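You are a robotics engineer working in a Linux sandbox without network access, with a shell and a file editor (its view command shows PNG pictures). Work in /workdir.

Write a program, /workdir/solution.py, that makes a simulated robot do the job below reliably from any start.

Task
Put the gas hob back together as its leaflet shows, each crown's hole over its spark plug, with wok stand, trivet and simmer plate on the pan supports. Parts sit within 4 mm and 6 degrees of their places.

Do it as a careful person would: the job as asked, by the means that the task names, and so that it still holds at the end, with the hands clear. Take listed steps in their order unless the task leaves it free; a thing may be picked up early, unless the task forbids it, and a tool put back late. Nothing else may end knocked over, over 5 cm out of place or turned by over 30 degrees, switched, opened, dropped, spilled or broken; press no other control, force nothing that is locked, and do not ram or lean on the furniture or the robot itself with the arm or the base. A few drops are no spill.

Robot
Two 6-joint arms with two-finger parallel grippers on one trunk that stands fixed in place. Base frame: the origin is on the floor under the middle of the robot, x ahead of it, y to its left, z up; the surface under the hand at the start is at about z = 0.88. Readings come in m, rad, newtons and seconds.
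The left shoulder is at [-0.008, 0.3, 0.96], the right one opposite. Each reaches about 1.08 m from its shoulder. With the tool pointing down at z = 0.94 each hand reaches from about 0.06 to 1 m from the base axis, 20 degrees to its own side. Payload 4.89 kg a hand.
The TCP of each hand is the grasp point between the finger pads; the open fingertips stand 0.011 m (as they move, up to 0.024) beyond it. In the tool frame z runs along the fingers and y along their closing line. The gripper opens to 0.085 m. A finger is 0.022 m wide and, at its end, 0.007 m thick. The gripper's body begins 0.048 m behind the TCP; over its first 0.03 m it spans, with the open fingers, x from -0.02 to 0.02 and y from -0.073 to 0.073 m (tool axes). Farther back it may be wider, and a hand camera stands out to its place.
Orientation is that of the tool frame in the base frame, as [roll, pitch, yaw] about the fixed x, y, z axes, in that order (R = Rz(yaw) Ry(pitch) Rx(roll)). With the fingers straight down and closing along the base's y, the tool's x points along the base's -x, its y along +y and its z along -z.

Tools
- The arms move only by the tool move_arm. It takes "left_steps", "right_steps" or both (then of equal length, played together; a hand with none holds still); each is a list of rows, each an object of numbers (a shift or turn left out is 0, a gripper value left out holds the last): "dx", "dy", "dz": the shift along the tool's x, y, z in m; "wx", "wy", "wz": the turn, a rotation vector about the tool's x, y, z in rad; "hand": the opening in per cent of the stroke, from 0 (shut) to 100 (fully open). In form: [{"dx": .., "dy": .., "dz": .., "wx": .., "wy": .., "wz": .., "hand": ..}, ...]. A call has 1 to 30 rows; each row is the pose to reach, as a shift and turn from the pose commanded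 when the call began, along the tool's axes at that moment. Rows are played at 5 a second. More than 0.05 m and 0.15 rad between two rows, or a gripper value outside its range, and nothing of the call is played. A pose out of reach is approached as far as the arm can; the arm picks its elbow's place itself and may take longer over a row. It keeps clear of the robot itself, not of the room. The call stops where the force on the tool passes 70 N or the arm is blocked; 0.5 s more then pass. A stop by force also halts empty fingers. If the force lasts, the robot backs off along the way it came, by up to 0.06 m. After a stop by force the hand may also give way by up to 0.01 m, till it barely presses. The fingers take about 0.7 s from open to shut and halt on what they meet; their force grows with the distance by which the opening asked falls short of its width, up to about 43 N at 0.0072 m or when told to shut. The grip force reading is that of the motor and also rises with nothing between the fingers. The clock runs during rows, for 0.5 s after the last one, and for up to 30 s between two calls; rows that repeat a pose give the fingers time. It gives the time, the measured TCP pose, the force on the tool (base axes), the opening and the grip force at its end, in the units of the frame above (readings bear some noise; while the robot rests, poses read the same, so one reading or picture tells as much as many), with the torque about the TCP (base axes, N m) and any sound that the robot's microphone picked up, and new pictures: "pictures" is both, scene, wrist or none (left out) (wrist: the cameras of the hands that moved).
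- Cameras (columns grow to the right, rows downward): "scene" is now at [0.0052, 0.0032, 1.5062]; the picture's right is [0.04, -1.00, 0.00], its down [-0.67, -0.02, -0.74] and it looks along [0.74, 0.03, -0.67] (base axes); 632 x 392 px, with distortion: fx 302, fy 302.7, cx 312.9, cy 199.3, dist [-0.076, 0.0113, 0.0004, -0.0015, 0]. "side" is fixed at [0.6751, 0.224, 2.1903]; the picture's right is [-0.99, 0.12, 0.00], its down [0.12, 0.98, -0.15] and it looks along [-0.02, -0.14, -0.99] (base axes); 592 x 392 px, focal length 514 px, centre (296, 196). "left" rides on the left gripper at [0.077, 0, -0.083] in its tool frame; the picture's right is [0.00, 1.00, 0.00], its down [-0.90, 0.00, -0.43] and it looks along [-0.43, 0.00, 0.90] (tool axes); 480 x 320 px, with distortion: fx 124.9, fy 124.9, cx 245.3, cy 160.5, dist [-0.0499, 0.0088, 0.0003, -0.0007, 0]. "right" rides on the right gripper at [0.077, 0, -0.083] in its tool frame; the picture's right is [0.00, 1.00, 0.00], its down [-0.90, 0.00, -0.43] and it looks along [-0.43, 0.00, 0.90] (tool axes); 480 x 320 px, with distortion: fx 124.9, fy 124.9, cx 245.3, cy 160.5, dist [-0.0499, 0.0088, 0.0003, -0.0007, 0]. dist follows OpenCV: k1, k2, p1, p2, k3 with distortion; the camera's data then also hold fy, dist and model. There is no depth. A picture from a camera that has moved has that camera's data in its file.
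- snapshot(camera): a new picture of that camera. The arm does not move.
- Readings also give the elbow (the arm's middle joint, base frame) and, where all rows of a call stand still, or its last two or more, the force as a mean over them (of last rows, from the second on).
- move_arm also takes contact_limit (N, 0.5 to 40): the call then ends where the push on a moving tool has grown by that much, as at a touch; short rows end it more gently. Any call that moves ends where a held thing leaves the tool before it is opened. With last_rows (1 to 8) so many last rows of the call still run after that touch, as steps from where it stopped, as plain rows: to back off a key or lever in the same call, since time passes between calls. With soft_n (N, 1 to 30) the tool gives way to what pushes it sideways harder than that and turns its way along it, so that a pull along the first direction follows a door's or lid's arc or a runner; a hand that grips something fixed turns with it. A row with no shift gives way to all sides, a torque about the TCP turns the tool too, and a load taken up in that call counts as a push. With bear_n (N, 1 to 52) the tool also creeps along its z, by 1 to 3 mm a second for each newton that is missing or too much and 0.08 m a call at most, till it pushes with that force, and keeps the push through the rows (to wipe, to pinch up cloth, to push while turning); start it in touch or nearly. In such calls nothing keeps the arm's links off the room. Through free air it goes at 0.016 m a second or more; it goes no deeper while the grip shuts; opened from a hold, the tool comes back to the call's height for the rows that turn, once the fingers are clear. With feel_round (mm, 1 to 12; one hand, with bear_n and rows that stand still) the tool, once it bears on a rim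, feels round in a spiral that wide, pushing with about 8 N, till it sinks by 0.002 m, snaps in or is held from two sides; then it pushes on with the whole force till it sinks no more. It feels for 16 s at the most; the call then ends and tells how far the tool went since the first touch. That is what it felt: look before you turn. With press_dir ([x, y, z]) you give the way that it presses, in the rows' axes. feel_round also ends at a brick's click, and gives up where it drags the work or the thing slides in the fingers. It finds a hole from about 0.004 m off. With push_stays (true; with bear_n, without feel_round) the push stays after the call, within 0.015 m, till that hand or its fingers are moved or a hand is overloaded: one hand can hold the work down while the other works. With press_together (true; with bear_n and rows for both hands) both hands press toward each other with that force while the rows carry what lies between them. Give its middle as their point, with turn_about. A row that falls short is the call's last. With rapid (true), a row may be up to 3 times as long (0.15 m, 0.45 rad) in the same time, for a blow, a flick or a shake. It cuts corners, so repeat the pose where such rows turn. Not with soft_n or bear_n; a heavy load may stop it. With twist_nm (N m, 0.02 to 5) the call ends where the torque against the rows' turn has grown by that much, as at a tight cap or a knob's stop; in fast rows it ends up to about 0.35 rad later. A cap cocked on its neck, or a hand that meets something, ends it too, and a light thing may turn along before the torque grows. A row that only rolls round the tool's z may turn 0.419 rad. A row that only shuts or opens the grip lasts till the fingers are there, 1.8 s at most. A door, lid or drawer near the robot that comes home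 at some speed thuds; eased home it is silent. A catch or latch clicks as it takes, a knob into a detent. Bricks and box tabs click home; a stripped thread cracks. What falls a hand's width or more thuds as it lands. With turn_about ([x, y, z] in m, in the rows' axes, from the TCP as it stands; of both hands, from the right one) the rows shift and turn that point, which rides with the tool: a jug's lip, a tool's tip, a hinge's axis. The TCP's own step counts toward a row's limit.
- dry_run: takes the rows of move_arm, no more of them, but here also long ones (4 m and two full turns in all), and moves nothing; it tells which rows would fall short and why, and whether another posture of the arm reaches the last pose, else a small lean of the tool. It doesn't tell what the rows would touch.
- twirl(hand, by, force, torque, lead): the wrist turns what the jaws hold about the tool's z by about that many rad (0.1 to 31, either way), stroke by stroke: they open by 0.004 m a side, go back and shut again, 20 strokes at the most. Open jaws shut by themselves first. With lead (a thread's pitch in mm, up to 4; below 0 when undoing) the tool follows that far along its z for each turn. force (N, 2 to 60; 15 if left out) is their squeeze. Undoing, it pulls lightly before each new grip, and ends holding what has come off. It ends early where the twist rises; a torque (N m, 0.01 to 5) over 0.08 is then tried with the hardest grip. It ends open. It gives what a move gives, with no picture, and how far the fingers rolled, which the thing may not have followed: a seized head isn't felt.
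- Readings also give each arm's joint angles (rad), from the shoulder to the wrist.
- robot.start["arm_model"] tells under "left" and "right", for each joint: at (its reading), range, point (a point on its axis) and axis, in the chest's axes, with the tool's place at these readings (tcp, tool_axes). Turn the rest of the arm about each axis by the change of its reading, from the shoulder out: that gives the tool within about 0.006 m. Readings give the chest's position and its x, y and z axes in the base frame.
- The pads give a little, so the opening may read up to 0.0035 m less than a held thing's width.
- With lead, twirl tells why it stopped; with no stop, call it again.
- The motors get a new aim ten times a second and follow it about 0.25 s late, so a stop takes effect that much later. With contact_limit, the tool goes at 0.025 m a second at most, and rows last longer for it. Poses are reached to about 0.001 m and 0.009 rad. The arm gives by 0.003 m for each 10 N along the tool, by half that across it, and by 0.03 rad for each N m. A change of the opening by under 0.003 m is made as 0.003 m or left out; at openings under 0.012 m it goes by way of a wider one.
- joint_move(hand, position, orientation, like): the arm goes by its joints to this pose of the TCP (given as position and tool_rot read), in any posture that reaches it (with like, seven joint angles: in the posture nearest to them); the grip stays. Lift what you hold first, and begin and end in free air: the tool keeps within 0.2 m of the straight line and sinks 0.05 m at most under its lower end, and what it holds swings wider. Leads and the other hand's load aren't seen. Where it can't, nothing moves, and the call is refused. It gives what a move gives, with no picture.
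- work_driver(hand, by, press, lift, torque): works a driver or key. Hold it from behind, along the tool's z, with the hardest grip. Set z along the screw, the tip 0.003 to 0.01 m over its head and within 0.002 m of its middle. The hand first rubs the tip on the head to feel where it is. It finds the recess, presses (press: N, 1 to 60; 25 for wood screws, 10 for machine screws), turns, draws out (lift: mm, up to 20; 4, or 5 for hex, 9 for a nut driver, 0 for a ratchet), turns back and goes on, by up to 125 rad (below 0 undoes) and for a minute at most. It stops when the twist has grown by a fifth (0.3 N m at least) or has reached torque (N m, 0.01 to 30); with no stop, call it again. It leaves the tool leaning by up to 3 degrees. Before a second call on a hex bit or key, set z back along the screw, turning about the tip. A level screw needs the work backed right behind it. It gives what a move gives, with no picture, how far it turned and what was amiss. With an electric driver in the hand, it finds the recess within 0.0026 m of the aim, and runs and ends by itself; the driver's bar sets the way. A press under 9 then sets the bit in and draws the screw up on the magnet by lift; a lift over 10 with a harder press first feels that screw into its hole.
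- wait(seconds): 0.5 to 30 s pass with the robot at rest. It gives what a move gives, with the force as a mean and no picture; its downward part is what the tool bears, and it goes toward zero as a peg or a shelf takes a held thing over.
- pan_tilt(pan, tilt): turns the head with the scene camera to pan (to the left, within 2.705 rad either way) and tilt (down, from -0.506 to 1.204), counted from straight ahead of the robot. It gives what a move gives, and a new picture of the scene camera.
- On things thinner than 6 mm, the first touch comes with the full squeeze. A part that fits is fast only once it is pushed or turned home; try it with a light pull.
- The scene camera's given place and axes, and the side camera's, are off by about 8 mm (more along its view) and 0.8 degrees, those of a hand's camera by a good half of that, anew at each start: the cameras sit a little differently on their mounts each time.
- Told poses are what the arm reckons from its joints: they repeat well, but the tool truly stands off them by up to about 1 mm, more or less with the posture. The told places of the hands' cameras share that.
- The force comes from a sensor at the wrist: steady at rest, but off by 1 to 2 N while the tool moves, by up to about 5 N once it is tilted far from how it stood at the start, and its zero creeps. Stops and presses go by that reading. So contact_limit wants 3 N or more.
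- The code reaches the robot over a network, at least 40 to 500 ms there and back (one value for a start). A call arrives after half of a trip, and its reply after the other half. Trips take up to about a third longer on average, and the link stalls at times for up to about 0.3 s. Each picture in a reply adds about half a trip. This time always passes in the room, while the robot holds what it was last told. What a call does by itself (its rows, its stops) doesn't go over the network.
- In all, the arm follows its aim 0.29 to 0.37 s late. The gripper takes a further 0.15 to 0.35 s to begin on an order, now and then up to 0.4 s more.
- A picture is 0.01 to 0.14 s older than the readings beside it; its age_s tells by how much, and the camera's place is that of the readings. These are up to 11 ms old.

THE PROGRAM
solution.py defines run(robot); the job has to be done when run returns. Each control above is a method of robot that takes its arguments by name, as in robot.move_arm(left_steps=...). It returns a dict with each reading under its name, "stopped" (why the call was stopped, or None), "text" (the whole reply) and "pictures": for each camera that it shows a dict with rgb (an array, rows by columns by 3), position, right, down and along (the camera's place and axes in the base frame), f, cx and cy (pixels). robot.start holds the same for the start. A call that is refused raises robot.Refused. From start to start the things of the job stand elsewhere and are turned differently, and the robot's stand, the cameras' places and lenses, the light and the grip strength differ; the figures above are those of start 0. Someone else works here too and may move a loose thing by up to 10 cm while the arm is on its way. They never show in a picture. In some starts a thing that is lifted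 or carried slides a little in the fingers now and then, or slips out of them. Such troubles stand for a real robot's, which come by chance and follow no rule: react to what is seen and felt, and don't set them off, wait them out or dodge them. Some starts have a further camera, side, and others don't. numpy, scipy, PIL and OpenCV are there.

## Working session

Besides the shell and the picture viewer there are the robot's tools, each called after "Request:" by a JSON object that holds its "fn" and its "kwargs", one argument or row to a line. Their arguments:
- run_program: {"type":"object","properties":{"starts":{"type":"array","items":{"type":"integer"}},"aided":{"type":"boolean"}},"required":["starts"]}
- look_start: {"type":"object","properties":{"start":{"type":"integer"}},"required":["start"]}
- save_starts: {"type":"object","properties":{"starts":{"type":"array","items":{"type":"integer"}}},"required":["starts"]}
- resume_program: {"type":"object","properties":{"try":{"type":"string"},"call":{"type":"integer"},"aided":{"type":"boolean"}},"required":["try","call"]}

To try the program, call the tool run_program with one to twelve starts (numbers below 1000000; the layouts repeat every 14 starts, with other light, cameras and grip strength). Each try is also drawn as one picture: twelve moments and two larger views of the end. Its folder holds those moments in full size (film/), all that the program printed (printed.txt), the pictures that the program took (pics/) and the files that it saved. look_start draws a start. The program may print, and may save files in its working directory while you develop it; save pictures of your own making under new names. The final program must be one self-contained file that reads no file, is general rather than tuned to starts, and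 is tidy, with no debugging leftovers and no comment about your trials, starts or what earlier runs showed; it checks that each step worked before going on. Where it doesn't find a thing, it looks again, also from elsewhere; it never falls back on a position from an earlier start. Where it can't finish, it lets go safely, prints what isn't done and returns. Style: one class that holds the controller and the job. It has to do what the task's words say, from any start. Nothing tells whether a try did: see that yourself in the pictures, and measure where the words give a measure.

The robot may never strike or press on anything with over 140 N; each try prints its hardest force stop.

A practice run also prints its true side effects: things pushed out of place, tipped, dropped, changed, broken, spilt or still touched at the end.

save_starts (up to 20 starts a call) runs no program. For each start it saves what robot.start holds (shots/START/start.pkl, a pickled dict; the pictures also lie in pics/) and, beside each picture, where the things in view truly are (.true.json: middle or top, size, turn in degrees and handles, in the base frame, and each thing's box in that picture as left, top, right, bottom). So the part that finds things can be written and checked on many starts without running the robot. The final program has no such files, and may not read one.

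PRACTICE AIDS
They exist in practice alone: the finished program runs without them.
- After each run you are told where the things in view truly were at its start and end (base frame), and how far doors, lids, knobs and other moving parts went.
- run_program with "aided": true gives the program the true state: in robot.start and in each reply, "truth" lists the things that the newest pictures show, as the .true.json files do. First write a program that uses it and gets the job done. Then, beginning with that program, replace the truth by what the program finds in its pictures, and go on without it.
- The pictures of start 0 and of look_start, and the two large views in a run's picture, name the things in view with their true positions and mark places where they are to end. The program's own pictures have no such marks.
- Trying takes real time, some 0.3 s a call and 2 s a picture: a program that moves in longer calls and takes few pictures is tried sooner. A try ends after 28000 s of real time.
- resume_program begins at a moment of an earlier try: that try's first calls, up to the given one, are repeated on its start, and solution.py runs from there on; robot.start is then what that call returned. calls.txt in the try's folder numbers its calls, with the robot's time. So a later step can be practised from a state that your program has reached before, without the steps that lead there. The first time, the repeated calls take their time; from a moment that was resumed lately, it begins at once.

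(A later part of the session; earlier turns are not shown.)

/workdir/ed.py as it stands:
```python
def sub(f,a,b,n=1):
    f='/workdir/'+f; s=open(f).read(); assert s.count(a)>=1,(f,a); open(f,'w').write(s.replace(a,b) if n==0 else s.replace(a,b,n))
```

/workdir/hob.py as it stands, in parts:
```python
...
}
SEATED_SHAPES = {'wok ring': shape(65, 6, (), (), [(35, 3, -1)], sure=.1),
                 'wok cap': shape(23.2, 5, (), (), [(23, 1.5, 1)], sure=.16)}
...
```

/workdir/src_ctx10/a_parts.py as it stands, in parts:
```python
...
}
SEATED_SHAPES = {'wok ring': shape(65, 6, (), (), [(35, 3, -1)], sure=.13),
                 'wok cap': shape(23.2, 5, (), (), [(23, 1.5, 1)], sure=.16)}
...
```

```bash
cd /workdir && cat src/g_cap.py src/h_supports.py src/i_job.py
```

```text
    # ------------------------------------------------------------------ the large cap

    def push_to_edge(self, part):
        """Slides the cap in the V of half open fingers to the left edge of the glass, in the right arm's reach."""
        heights, cloud, opening = self.relief(part.name), self.cloud(.05, 100), .05
        back, z = np.sqrt(part.radius ** 2 - (opening / 2) ** 2) + .011, .001 + tip_length(opening)
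        disc = part.radius * toward(np.linspace(0, 2 * np.pi, 60))
        pushes = []
        for x in np.r_[part.place[0], np.arange(-.17, .1, .015)]:
            end = np.array([x, GLASS[1] + part.radius + .001, 0])
            if self.solve('right', end + [.01, part.radius + .005, .02], rolled(12.5 * DEG), .15) is None:
                continue
            if apart(end, part.place) < .004:
                return
            heading = np.arctan2(*(end - part.place)[1::-1])
            way = np.linspace(part.place - .008 * toward(heading), end, 12)
            tools = way - back * toward(heading) + z * UP
            for hand, R in product(HANDS, (down(heading), down(heading + np.pi))):
                if self.reach(hand, tools[0], R) is not None and self.reach(hand, tools[-1], R) is not None:
                    cost = self.crowding(heights, tools[:, None] + cloud @ R.T) + self.crowding(heights, way[:, None] + disc)
                    pushes.append((cost + .002 * (hand != self.hand) + .02 * apart(end, part.place), hand, tools, R, end))
        if not pushes:
            raise RuntimeError(f'no arm can get at the {part.name}')
        hand, tools, R, end = min(pushes, key=lambda push: push[0])[1:]
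        self.use(hand)
        self.travel(hand, tools[0] + .02 * UP, R, opening)
        self.descend(hand, tools[0])
        if self.touch(hand, tools[-1], 6, .005) and apart(self.pose(hand)[0], tools[-1]) > .004:
            self.touch(hand, tools[-1], 6, .005)
        part.place = end
        self.move(hand, self.pose(hand)[0] + (tools[0] - tools[-1]) * .004 / apart(tools[0], tools[-1]) + .02 * UP)

    def upend(self, hand, part):
        """Tips the cap up against the edge of the glass with one fingertip, and pinches it by its faces."""
        opening, across, R = part.hold.opening, 2 * part.radius, rolled(12.5 * DEG)
        tip = np.array([0, opening / 2, tip_length(opening)])
        start = part.place + [0, part.radius + .004, 0] - R @ tip
        self.travel(hand, start + .02 * UP, R, opening)
        self.move(hand, start + .008 * UP, R)
        if not self.touch(hand, start - .005 * UP, 3) or self.pose(hand)[0][2] > start[2] + .003:
            raise RuntimeError(f'the counter beside the {part.name} is not free')
        if not self.touch(hand, self.pose(hand)[0] - [0, .014, 0]):
            raise RuntimeError(f'the {part.name} is not at the edge of the glass')
        pivot = self.pose(hand)[0] + R @ tip - [0, across, 0]
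        self.move(hand, self.pose(hand)[0] - [0, .0028, 0], R, step=.002)
        slopes = np.linspace(0, 100 * DEG, 51)
        turns = np.array([rolled(a) for a in np.interp(slopes, [15 * DEG, 95 * DEG], [12.5 * DEG, -40 * DEG])])
        rays = np.c_[0 * slopes, np.cos(slopes), np.sin(slopes)]
        points = pivot + (across - .0028 - .001 * rays[:, 2:]) * rays - turns @ tip
        for piece, step in ((slice(4), .002), (slice(3, None), .005)):
            self.follow(hand, points[piece], Rotation.from_matrix(turns[piece]), step=step, turn=.04, pressing=True)
        self.slip_off(hand, points[-1] + .006 * UP, turns[-1])
        R, length = rolled(-13 * DEG), across - .025 + tip_length(.005)
        self.move(hand, pivot + [0, .0025, 0] - length * R[:, 2], R, step=.005, turn=.08)
        self.grip(hand, 0)
        self.held, self.way = part, Record(offset=np.array([0, 0, -.052]), axes=np.eye(3))
        rolls = np.linspace(-13, 50, 22) * DEG
        turns = Rotation.from_matrix([rolled(a) for a in rolls])
        lift = np.interp(rolls, [-13 * DEG, 15 * DEG, 50 * DEG], [0, .004, .035])
        self.follow(hand, pivot + [0, .0025, 0] + np.outer(lift, UP) - turns.apply([0, 0, length]), turns,
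                    step=.02, turn=.1, pressing=True)

    def lay(self, hand, part):
        """Rests the far rim of the pinched cap on its crown, and draws the lower finger out from under it."""
        R, opening = rolled(65 * DEG), .02
        p = part.goal - [0, .035, 0] - R @ [0, .0025, .1017]
        disc = part.radius * toward(np.linspace(0, 2 * np.pi, 24))[:, [0, 2, 1]] + [0, 0, .052]
        self.travel(hand, p + .025 * UP, R, load=disc, turn=.1)
        self.move(hand, p + .015 * UP, R, step=.01)
        self.touch(hand, p - .012 * UP, 3)
        self.held, part.place, part.astray = None, part.goal + [0, .018, 0], True
        self.grip(hand, opening)
        tips = part.goal + np.array([(0, .047, .016), (0, .056, .008), (0, .064, .002), (0, .078, 0)])
        for tip in tips:
            self.slip_off(hand, tip - R @ [0, opening / 2, tip_length(opening)], R)
        self.rise(hand, .12)

    def nudge(self, hand, part):
        """Centres a cap that lies on its crown by pushing it from all sides, till no push ends early."""
        R, sides = down(0, 10 * DEG), list(toward(np.array([90, 180, -90, 0]) * DEG))
        for u in islice(sides, 8):
            end = part.goal + u * (part.radius + abs(u) @ [.011, .0064, 0]) - (tip_length(0) - .006) * R[:, 2]
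            start = end + u * (.012 + max(u @ (part.place - part.goal), 0))
            self.travel(hand, start + .018 * UP, R, 0)
            if self.touch(hand, start, 3, .003):
                raise RuntimeError(f'the {part.name} is not where it was seen')
            self.touch(hand, end)
            self.note('nudge', apart(self.pose(hand)[0], end) * 1e3)
            if apart(self.pose(hand)[0], end) > .0025:
                sides.append(u)
            self.move(hand, start, R)

    def drag(self, hand, part):
        """Centres the cap inside the wok ring by bearing on it with the shut fingers."""
        top = part.place + UP * (part.height + tip_length(0))
        p, R = self.hover(hand, [(top, down(a * DEG)) for a in range(-180, 180, 30)], 0, above=.01)
        self.touch(hand, p - .008 * UP, 3)
        self.move(hand, self.pose(hand)[0] + at(part.goal - part.place, 0), R, step=.001, bear_n=4)
        self.rise(hand, .09)

    def carry_large_cap(self, part):
        """The cap is wider than the fingers open, so it has to be stood on its rim to be gripped."""
        if self.held is None:
            self.locate(self.hand, part)
            self.push_to_edge(part)
            self.use('right')
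            self.locate('right', part)
            if abs(part.place[1] - GLASS[1] - part.radius) > .006:
                raise RuntimeError(f'the {part.name} is not at the edge of the glass')
            self.upend('right', part)
        self.lay('right', part)
        self.nudge('right', part)
        self.inspect(part)

    # ------------------------------------------------------------------ the pan supports

    @staticmethod
    def frame_pairs():
        """Points on and beside the bars of a support's frame, in its own axes."""
        bars = [((x, y, 0), (side, 0, 0)) for x in (-FRAME[0], CROSSBAR)
                for y in np.linspace(-.12, .12, 13) for side in (1, -1)]
        bars += [((x, y, 0), (0, side, 0)) for y in (-FRAME[1], FRAME[1])
                 for x in np.linspace(-.19, .15, 15) for side in (1, -1)]
        points, outward = np.array(bars).transpose(1, 0, 2)
        return np.vstack([points + .003 * outward, points + .008 * outward])

    def fit_leaning(self, views, y):
        """The match, the middle of the top bar and the lean of a support that stands near y."""
        pairs = self.frame_pairs() + [FRAME[0], 0, 0]

        def tops(trials):
            return np.c_[trials[:, :2], .008 + 2 * FRAME[0] * np.cos(trials[:, 2])]

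        def scores(trials):
            turns = Rotation.from_euler('yz', trials[:, 2:] + [np.pi / 2, 0]).as_matrix()
            return self.contrast(views, tops(trials)[:, None] + pairs @ turns.transpose(0, 2, 1), np.ones(len(pairs) // 2))

        trials = np.array(list(product(np.arange(.28, .4, .007), y + np.arange(-.1, .1, .004), np.array([8, 14, 20]) * DEG, [0])))
        best, steps = trials[scores(trials).argmax()], np.array(list(product((0, -1, 1), repeat=4)))
        for size in np.repeat([.003, .0015, .0007], 5):
            trials = best + size * steps * [1, 1, 4, 6]
            best = trials[scores(trials).argmax()]
        return scores(best[None])[0], tops(best[None])[0], best[2]

    def swing_path(self, hand, support, top, lean):
        """The tool's path that lets a support down like a lid; its top bar rolls between the pads."""
        slope = np.linspace(np.pi / 2 + lean, 3 * DEG, 41)
        rays = np.c_[-np.cos(slope), 0 * slope, np.sin(slope)]
        low = np.maximum(np.cos(slope), 0)[:, None]
        steer = np.clip(support.goal[1] - top[1], -.012, .012)
        bars = top - .39 * rays[0] + (.39 + .012 * low) * rays + low * [0, steer, .008]
        leans = np.interp(slope, [5 * DEG, 62 * DEG], [0, 83 * DEG])
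        x, y, _ = top - self.to_hob(hand, self.arms[hand].points[0], np.eye(3))[0]
        for handle, side in product(support.handles, (-1, 1)):
            headings = np.interp(slope, [75 * DEG, 95 * DEG], [0, .8 * np.arctan2(y + handle, x)])
            turns = np.array([down(*angles) @ spin(side * np.pi / 2) for angles in zip(headings, leans)])
            points = bars + [0, handle, 0] - .008 * turns[:, :, 2]
            if all(self.solve(hand, p, R, .12) is not None for p, R in zip(points[::5], turns[::5])):
                return points, turns
        raise RuntimeError(f'the {hand} arm cannot swing the {support.name}')

    def find_leaning(self, hand, support):
        """Looks for the support at the wall behind the hob; gives its top bar and its lean, or None."""
        y = support.goal[1]
        points, turns = self.swing_path(hand, support, np.array([.335, y - .01, .39]), 14 * DEG)
        self.travel(hand, np.array([0, y, .24]), turns[26], .04)
        for shift in (0, .05, -.05):
            stations = np.array([(.14, 0, .35), (.2, 0, .4)]) + [0, points[0, 1] + shift, 0]
            if shift == 0 or all(self.solve(hand, p, turns[0], .1) is not None for p in stations):
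                score, top, lean = self.fit_leaning([self.look(hand, p, turns[0]) for p in stations], y)
                self.note('leaning', score, top * 1e3, lean / DEG)
                if score > .38:
                    return top, lean
        self.move(hand, np.array([0, y, .24]), turns[26])
        return None

    def lower_support(self, hand, support, top, lean):
        """Takes a leaning support by its top bar and lays it down on the hob."""
        points, turns = self.swing_path(hand, support, top, lean)
        self.move(hand, points[0] - .04 * turns[0][:, 2], turns[0])
        self.touch(hand, points[0], step=.005)
        if not .007 < self.grip(hand, 0) < .015:
            self.grip(hand, .04)
            self.move(hand, points[0] - .1 * turns[0][:, 2], turns[0], step=.02)
            raise RuntimeError(f'the fingers missed the {support.name}')
        hinge = top[0] - 2 * FRAME[0] * np.sin(lean)
        support.place = np.array([hinge - FRAME[0] - .004, (top[1] + support.goal[1]) / 2, 0])
        self.follow(hand, points, Rotation.from_matrix(turns), step=.02, turn=.07)
        self.touch(hand, at(points[-1], .01), 18)
        self.grip(hand, .022)
        self.rise(hand, .1, .02)

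    def pinch(self, hand, support, point, heading):
        """Shuts the fingers on a bar of a lying support; the hand gives way, and so measures where it lies."""
        for shift in (0, .025, -.025):
            R = down(heading * DEG + support.goal_angle)
            across = R[:, 1]
            p = support.place + spin(support.goal_angle) @ point + tip_length(.009) * UP
            poses = [(p + shift * across, R), (p + shift * across, spin(np.pi) @ R)]
            start, R = self.hover(hand, poses, .04, above=.06 - point[2])
            blocked = self.touch(hand, start, 5, .005) and self.pose(hand)[0][2] > start[2] + .004
            if not blocked:
                self.play(hand, [self.pose(hand)] * 8, 0, soft_n=2)
                if .005 < self.width(hand) < .012:
                    support.place = support.place + across * (across @ (self.pose(hand)[0] - p))
                    self.note('pinch', support.place * 1e3, rotvec(R.T @ self.pose(hand)[1]) / DEG)
                    return R
                self.grip(hand, .03)
        raise RuntimeError(f'the fingers do not find the {support.name}')

    def align_support(self, hand, support, goal, anyway=False):
        """Feels where a lying support is and tells whether that is the goal; if not, lifts it there."""
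        felt = False
        with suppress(RuntimeError):
            self.pinch(hand, support, *support.pinches[0])
            self.grip(hand, .03)
            felt = True
        R = self.pinch(hand, support, *support.pinches[1])
        there = felt and not anyway and apart(support.place, goal) < .0018
        if not there:
            p = self.pose(hand)[0]
            q = at(goal + spin(support.goal_angle) @ support.pinches[1][0], p[2])
            self.move(hand, p + .012 * UP, R, step=.003)
            self.move(hand, q + .012 * UP, R, step=.003, pressing=True)
            self.touch(hand, q - .01 * UP, 12)
            support.place = goal
        self.grip(hand, .03)
        self.rise(hand, .1, .02)
        return there

    def lies_flat(self, hand, support):
        """Feels whether the support stands on the glass, and not partly on its neighbour or on a knob."""
        top = support.place + support.probe + tip_length(0) * UP
        self.hover(hand, [(top, down(a * DEG)) for a in (90, -90)], 0, above=.015)
        self.touch(hand, top - .005 * UP, 3)
        excess = self.pose(hand)[0][2] - top[2]
        self.note('flat', excess * 1e3)
        self.rise(hand, .1, .02)
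        return excess < .0025

    def fit_support(self, support):
        """Lays the support down if it leans at the wall, else feels for it on the hob, and brings it to its place.

        While its neighbour has yet to come down, it is kept a little farther out.
        """
        self.use('right')
        leaning = (support.place is None or support.failures) and self.find_leaning('right', support)
        if leaning:
            self.lower_support('right', support, *leaning)
        elif support.place is None:
            support.place = support.goal + [.012, 0, 0]
        outward = np.array([0, np.sign(support.goal[1]), 0])
        if any(other.place is None for other in self.supports):
            self.align_support('right', support, support.goal + .006 * outward)
            return
        goal = support.goal
        for _ in range(4):
            if self.align_support('right', support, goal):
                support.done = self.lies_flat('right', support)
                if support.done:
                    return
                goal = support.goal + [.001, 0, 0] + .001 * outward
                self.align_support('right', support, goal, anyway=True)
        raise RuntimeError(f'the {support.name} does not stay in its place')

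    # ------------------------------------------------------------------ the job

    def prepare(self):
        """Finds the hob, the parts and what else stands on the counter."""
        self.find_hob()
        self.use('left' if self.solve('left', np.array([0, .45, .1]), down(0), .1) is not None else 'right')
        self.rise(self.hand, .29)
        views = self.survey(self.hand, self.parts.values())
        self.map_obstacles(self.surveyed + views)

    def recover(self):
        """After a step has failed: sets down what is still held, notes what fell, and gets the hand clear."""
        hand, part = self.hand, self.held
        if part is not None and self.holds(hand, part):
            self.rise(hand, min(self.pose(hand)[0][2] + .02, .13), .006)
            if part.name in LARGE_CAP:
                return
            self.put(part, self.way, self.stopovers(part)[0] if part.astray else part.place.copy(), 0.)
        elif part is not None:
            p, R = self.arms[hand].behind
            self.held, part.place, part.astray = None, grounded(p - R @ self.way.axes.T @ self.way.offset), True
            for other in self.parts.values():
                if other.done and (other.name in ACCESSORIES) == (part.name in ACCESSORIES):
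                    other.shaken |= apart(other.place, part.place) < other.radius + part.radius + .05
        p, R = self.pose(hand)
        self.move(hand, p, R, min(self.width(hand) + .007, STROKE))
        self.slip_off(hand, at(p, max(p[2], min(p[2] + .03, .13))), R)

    def attempt(self, step, thing):
        """Runs a step on a part or a support, and makes ready for another go if it fails."""
        try:
            return step(thing)
        except self.troubles as trouble:
            self.note('TROUBLE', trouble)
            thing.failures += 1
            if thing.failures > 11:
                raise
            for crown in self.parts.values():
                crown.shaken |= crown.name == vars(thing).get('covers')
        try:
            self.recover()
        except self.troubles as trouble:
            self.note('TROUBLE2', trouble)
            self.recover()

    def next_step(self):
        """What is to be done next and with which thing; None when all is in place."""
        parts = self.parts.values()
        covered = [part.covers for part in parts if part.place is not None and apart(part.place, part.goal) < .03]
        for part in parts:
            if part.astray:
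                return self.rescue, part
        for part in parts:
            if part.shaken and part.name not in covered:
                return self.inspect, part
        for step, names in ((self.carry, CROWNS), (self.carry, CAPS), (self.carry_large_cap, LARGE_CAP),
                            (self.fit_support, SUPPORTS), (self.carry, ACCESSORIES)):
            waiting = [thing for thing in (*parts, *self.supports) if thing.name in names and not thing.done]
            if waiting and step == self.carry:
                ready = [part for part in waiting if not part.after or self.parts[part.after].done]
                return step, min(ready, key=lambda part: self.plan(part).cost + .002 * part.failures + .05 * part.height)
            if waiting:
                return step, min(waiting, key=lambda thing: thing.place is not None)
        return None

    def work(self):
        """Takes one step after another, and at the end looks once more at what lies on the supports."""
        self.prepare()
        for review in ((), ACCESSORIES):
            for name in review:
                self.parts[name].shaken = True
            for step, thing in iter(self.next_step, None):
                self.attempt(step, thing)

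    def withdraw(self, hand):
        """Sets down what is still held on whatever lies under it, and takes the hand away."""
        part, self.held = self.held, None
        if part is not None:
            with suppress(*self.troubles):
                self.touch(hand, at(self.pose(hand)[0], 0))
            self.grip(hand, part.hold.release)
        with suppress(*self.troubles):
            self.rise(hand, .2, .02)
            self.park(hand)

    def run(self):
        """Does the job; whatever happens, it ends with empty hands clear of the hob."""
        try:
            self.work()
        except self.troubles as trouble:
            print('Giving up:', trouble)
            with suppress(*self.troubles):
                self.recover()
        self.withdraw(self.hand)
        undone = [thing.name for thing in (*self.parts.values(), *self.supports) if not thing.done]
        print('Not in place: ' + ', '.join(undone) if undone else 'The hob is back together.')


def run(robot):
    HobJob(robot).run()
```

```bash
cd /workdir && cat final.py build.py devrun.py devjob.py judge.py
```

```text
"hob.py without the logging calls -> solution.py (or the given file)"
import re,sys,subprocess
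subprocess.run(['python','build.py'])
s=''.join(l for l in open('hob.py') if not re.match(r'\s*self\.note\(',l))
s=s.replace('''        except self.troubles as trouble:
            thing.failures += 1''','''        except self.troubles:
            thing.failures += 1''').replace('''        except self.troubles as trouble:
            self.recover()

''','''        except self.troubles:
            self.recover()

''')
compile(s,'s','exec'); assert 'self.note(' not in s
open(sys.argv[1] if len(sys.argv)>1 else 'solution.py','w').write(s)
print(len(s.splitlines()),'lines; longest',max(map(len,s.splitlines())),'; over 120:',sum(len(l)>120 for l in s.splitlines()))
import glob
s=''.join(open(f).read() for f in sorted(glob.glob('/workdir/src/?_*.py')))
open('/workdir/hob.py','w').write(s)
import sys,os; sys.path.insert(0,'/workdir')
from devjob import *
class T(D):
    slow=0
    def play(s,hand,poses,width=None,pressing=False,**o):
        t,u=time.time(),s.reply['time']; r=super().play(hand,poses,width,pressing,**o)
        k=(time.time()-t)/(s.reply['time']-u)
        if k>6: s.L.write(f"{s.reply['time']:.0f} ## RATE {k:.1f}\n")
        s.slow=s.slow+1 if k>10 else 0
        if s.slow>3: raise KeyboardInterrupt
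        return r
def run(robot): go(robot,lambda J:J.run(),T)
from dev import *
import inspect, traceback, warnings, time
warnings.simplefilter('ignore')
def f(v,k=1e3,d=1): return '('+' '.join(f'{x*k:.{d}f}' for x in v)+')'
class D(HobJob):
    cap=1750
    def __init__(s,robot):
        super().__init__(robot); s.V={}; s.T={}; s.cur=None; s.L=open('log.txt','w',buffering=1); s.t0=time.time()
    def where(s):
        return '/'.join([x.function for x in inspect.stack(0) if x.filename.endswith('hob.py') and x.function not in('play','follow','move','fit_all','carry','run','<listcomp>','look_down','work','attempt','hover','carry_large_cap','fit_support')][::-1][-3:])
    def tr(s,name,hand=None):
        t={t['name']:t for t in s.reply.get('truth',[]) if 'size' in t}.get(tn(name))
        if not t: return '-'
        c=s.K(t['centre']); y=t['yaw']-np.degrees(s.kyaw)
        return f"{f(c)} y{y:.0f} t{t['tilt']}"
    def K(s,c):
        if not hasattr(s,'kyaw'):
            import lib; s.n=int(os.getcwd().split('start')[-1])%14; s.KR,s.Kt=lib.toK(s.n); s.kyaw=np.arctan2(s.KR[1,0],s.KR[0,0])
        return s.KR.T@(np.array(c)-s.Kt)-[.7305,-.39,.88]
    def note(s,*a):
        txt=' '.join(f(x,1) if isinstance(x,np.ndarray) else f'{x:.2f}' if isinstance(x,(float,np.floating)) else str(x) for x in a)
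        s.L.write(f"{s.reply['time']:.0f} ## {txt} | {s.tr(s.cur) if s.cur else ''}\n")
    def play(s,hand,poses,width=None,pressing=False,**o):
        if time.time()-s.t0>240+4*s.reply['time']: raise KeyboardInterrupt
        r=super().play(hand,poses,width,pressing,**o); p,R=s.pose(hand)
        s.L.write(f"{s.reply['time']:.0f} {hand[0]} {s.where()} {f(p)} dz{(p[2]-poses[-1][0][2])*1e3:.1f} w{s.width(hand)*1e3:.1f} F{f(s.wrench(hand)[0],1,0)} {s.tr(s.cur) if s.cur else ''} {'FEEL '+s.reply['text'].split(chr(10))[0][:90] if 'feel_round' in o else ''}{'TOUCH' if r and 'changed by' in r else r or ''}{' SHORT' if not r and np.linalg.norm(p-poses[-1][0])>.006 else ''}\n")
        return r
    def view(s,name):
        v=super().view(name); v.truth={t['name']:t for t in s.reply.get('truth',[]) if 'size' in t}; v.time=s.reply['time']; s.V[f"{len(s.V):03d} {s.cur} {s.where()}"]=pack(v); return v
    def attempt(s,step,part):
        if s.reply['time']>s.cap: raise KeyboardInterrupt
        s.cur=part.name; s.note('CARRY',part.name,part.place*1e3 if part.place is not None else ''); r=super().attempt(step,part); s.dump(); return r
    def take(s,part,w):
        s.note('take',w.hand,'cost',w.cost*1e3,'lean',np.degrees(np.arccos(min(1,-w.axes[2,2]))),'seen',part.place*1e3,part.angle/DEG,'to',w.goal*1e3,w.turn/DEG); return super().take(part,w)
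    def search_astray(s,part,views,middle):
        r=super().search_astray(part,views,middle); t=views[0].truth.get(tn(part.name))
        s.H=getattr(s,'H',[]); s.H.append(dict(name=part.name,keys=[k for k in s.V][-len(views):],middle=middle,truth=t,state={k:(p.place,p.done) for k,p in s.parts.items()},sup=[x.done for x in s.supports])); pickle.dump(s.H,open('hunts.pkl','wb'))
        return r
    def fit_glass(s,h,V):
        e=super().fit_glass(h,V); a=s.arms[h]; s.note('cal',h,len(V),e,s.K(a.origin)*1e3,(a.yaw-s.kyaw)/DEG); return e
    def dump(s):
        s.note('real',time.time()-s.t0,time.process_time()); pickle.dump(dict(arms=s.arms,views=s.V,heights=s.heights),open('data.pkl','wb'))
def go(robot,body,cls=D):
    J=cls(robot)
    try: body(J)
    except KeyboardInterrupt: print('CAP',[t.name for t in (*J.parts.values(),*J.supports) if not t.done])
    except Exception: print(traceback.format_exc()[-700:])
    finally: J.dump()
def quick(J,hand):
    "skip the survey: places from the saved truth"
    import t13
    J.find_hob(); J.K([0,0,0]); O=t13.setup(J.n); J.heights=O.heights
    for k,P in J.parts.items(): P.place,P.angle=O.parts[k].place,O.parts[k].angle
    J.use(hand)
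"judge.py RUN: errors at the end from the last truth in a dev log + troubles"
import sys,glob,re,pickle,numpy as np
sys.path.insert(0,'/workdir')
for d in sorted(glob.glob(f'/workdir/runs/{int(sys.argv[1]):03d}_start*')):
    L=open(d+'/log.txt').read().splitlines()
    T=[re.sub(r'; the commanded.*|(?<=\d)\.\d','',l.replace('## TROUBLE ','').replace(' | ',' '))[:110] for l in L if 'TROUBLE' in l]
    print('==',d.split('start')[-1],L[-1].split()[0],open(d+'/printed.txt').read().strip()[-160:].replace('\n',' '))
    for t in T[:int(sys.argv[2]) if len(sys.argv)>2 else 6]: print('   ',t)
```

```bash
cd /workdir && python - <<'E'
from ed import sub
sub('src/a_parts.py',"[(35, 3, -1)], sure=.13)","[(35, 3, -1)], sure=.1)")
E
python build.py && cp devrun.py solution.py && cp -r src src_ctx11; grep -n "sure=.1)" hob.py
```

```text
166:SEATED_SHAPES = {'wok ring': shape(65, 6, (), (), [(35, 3, -1)], sure=.1),
```

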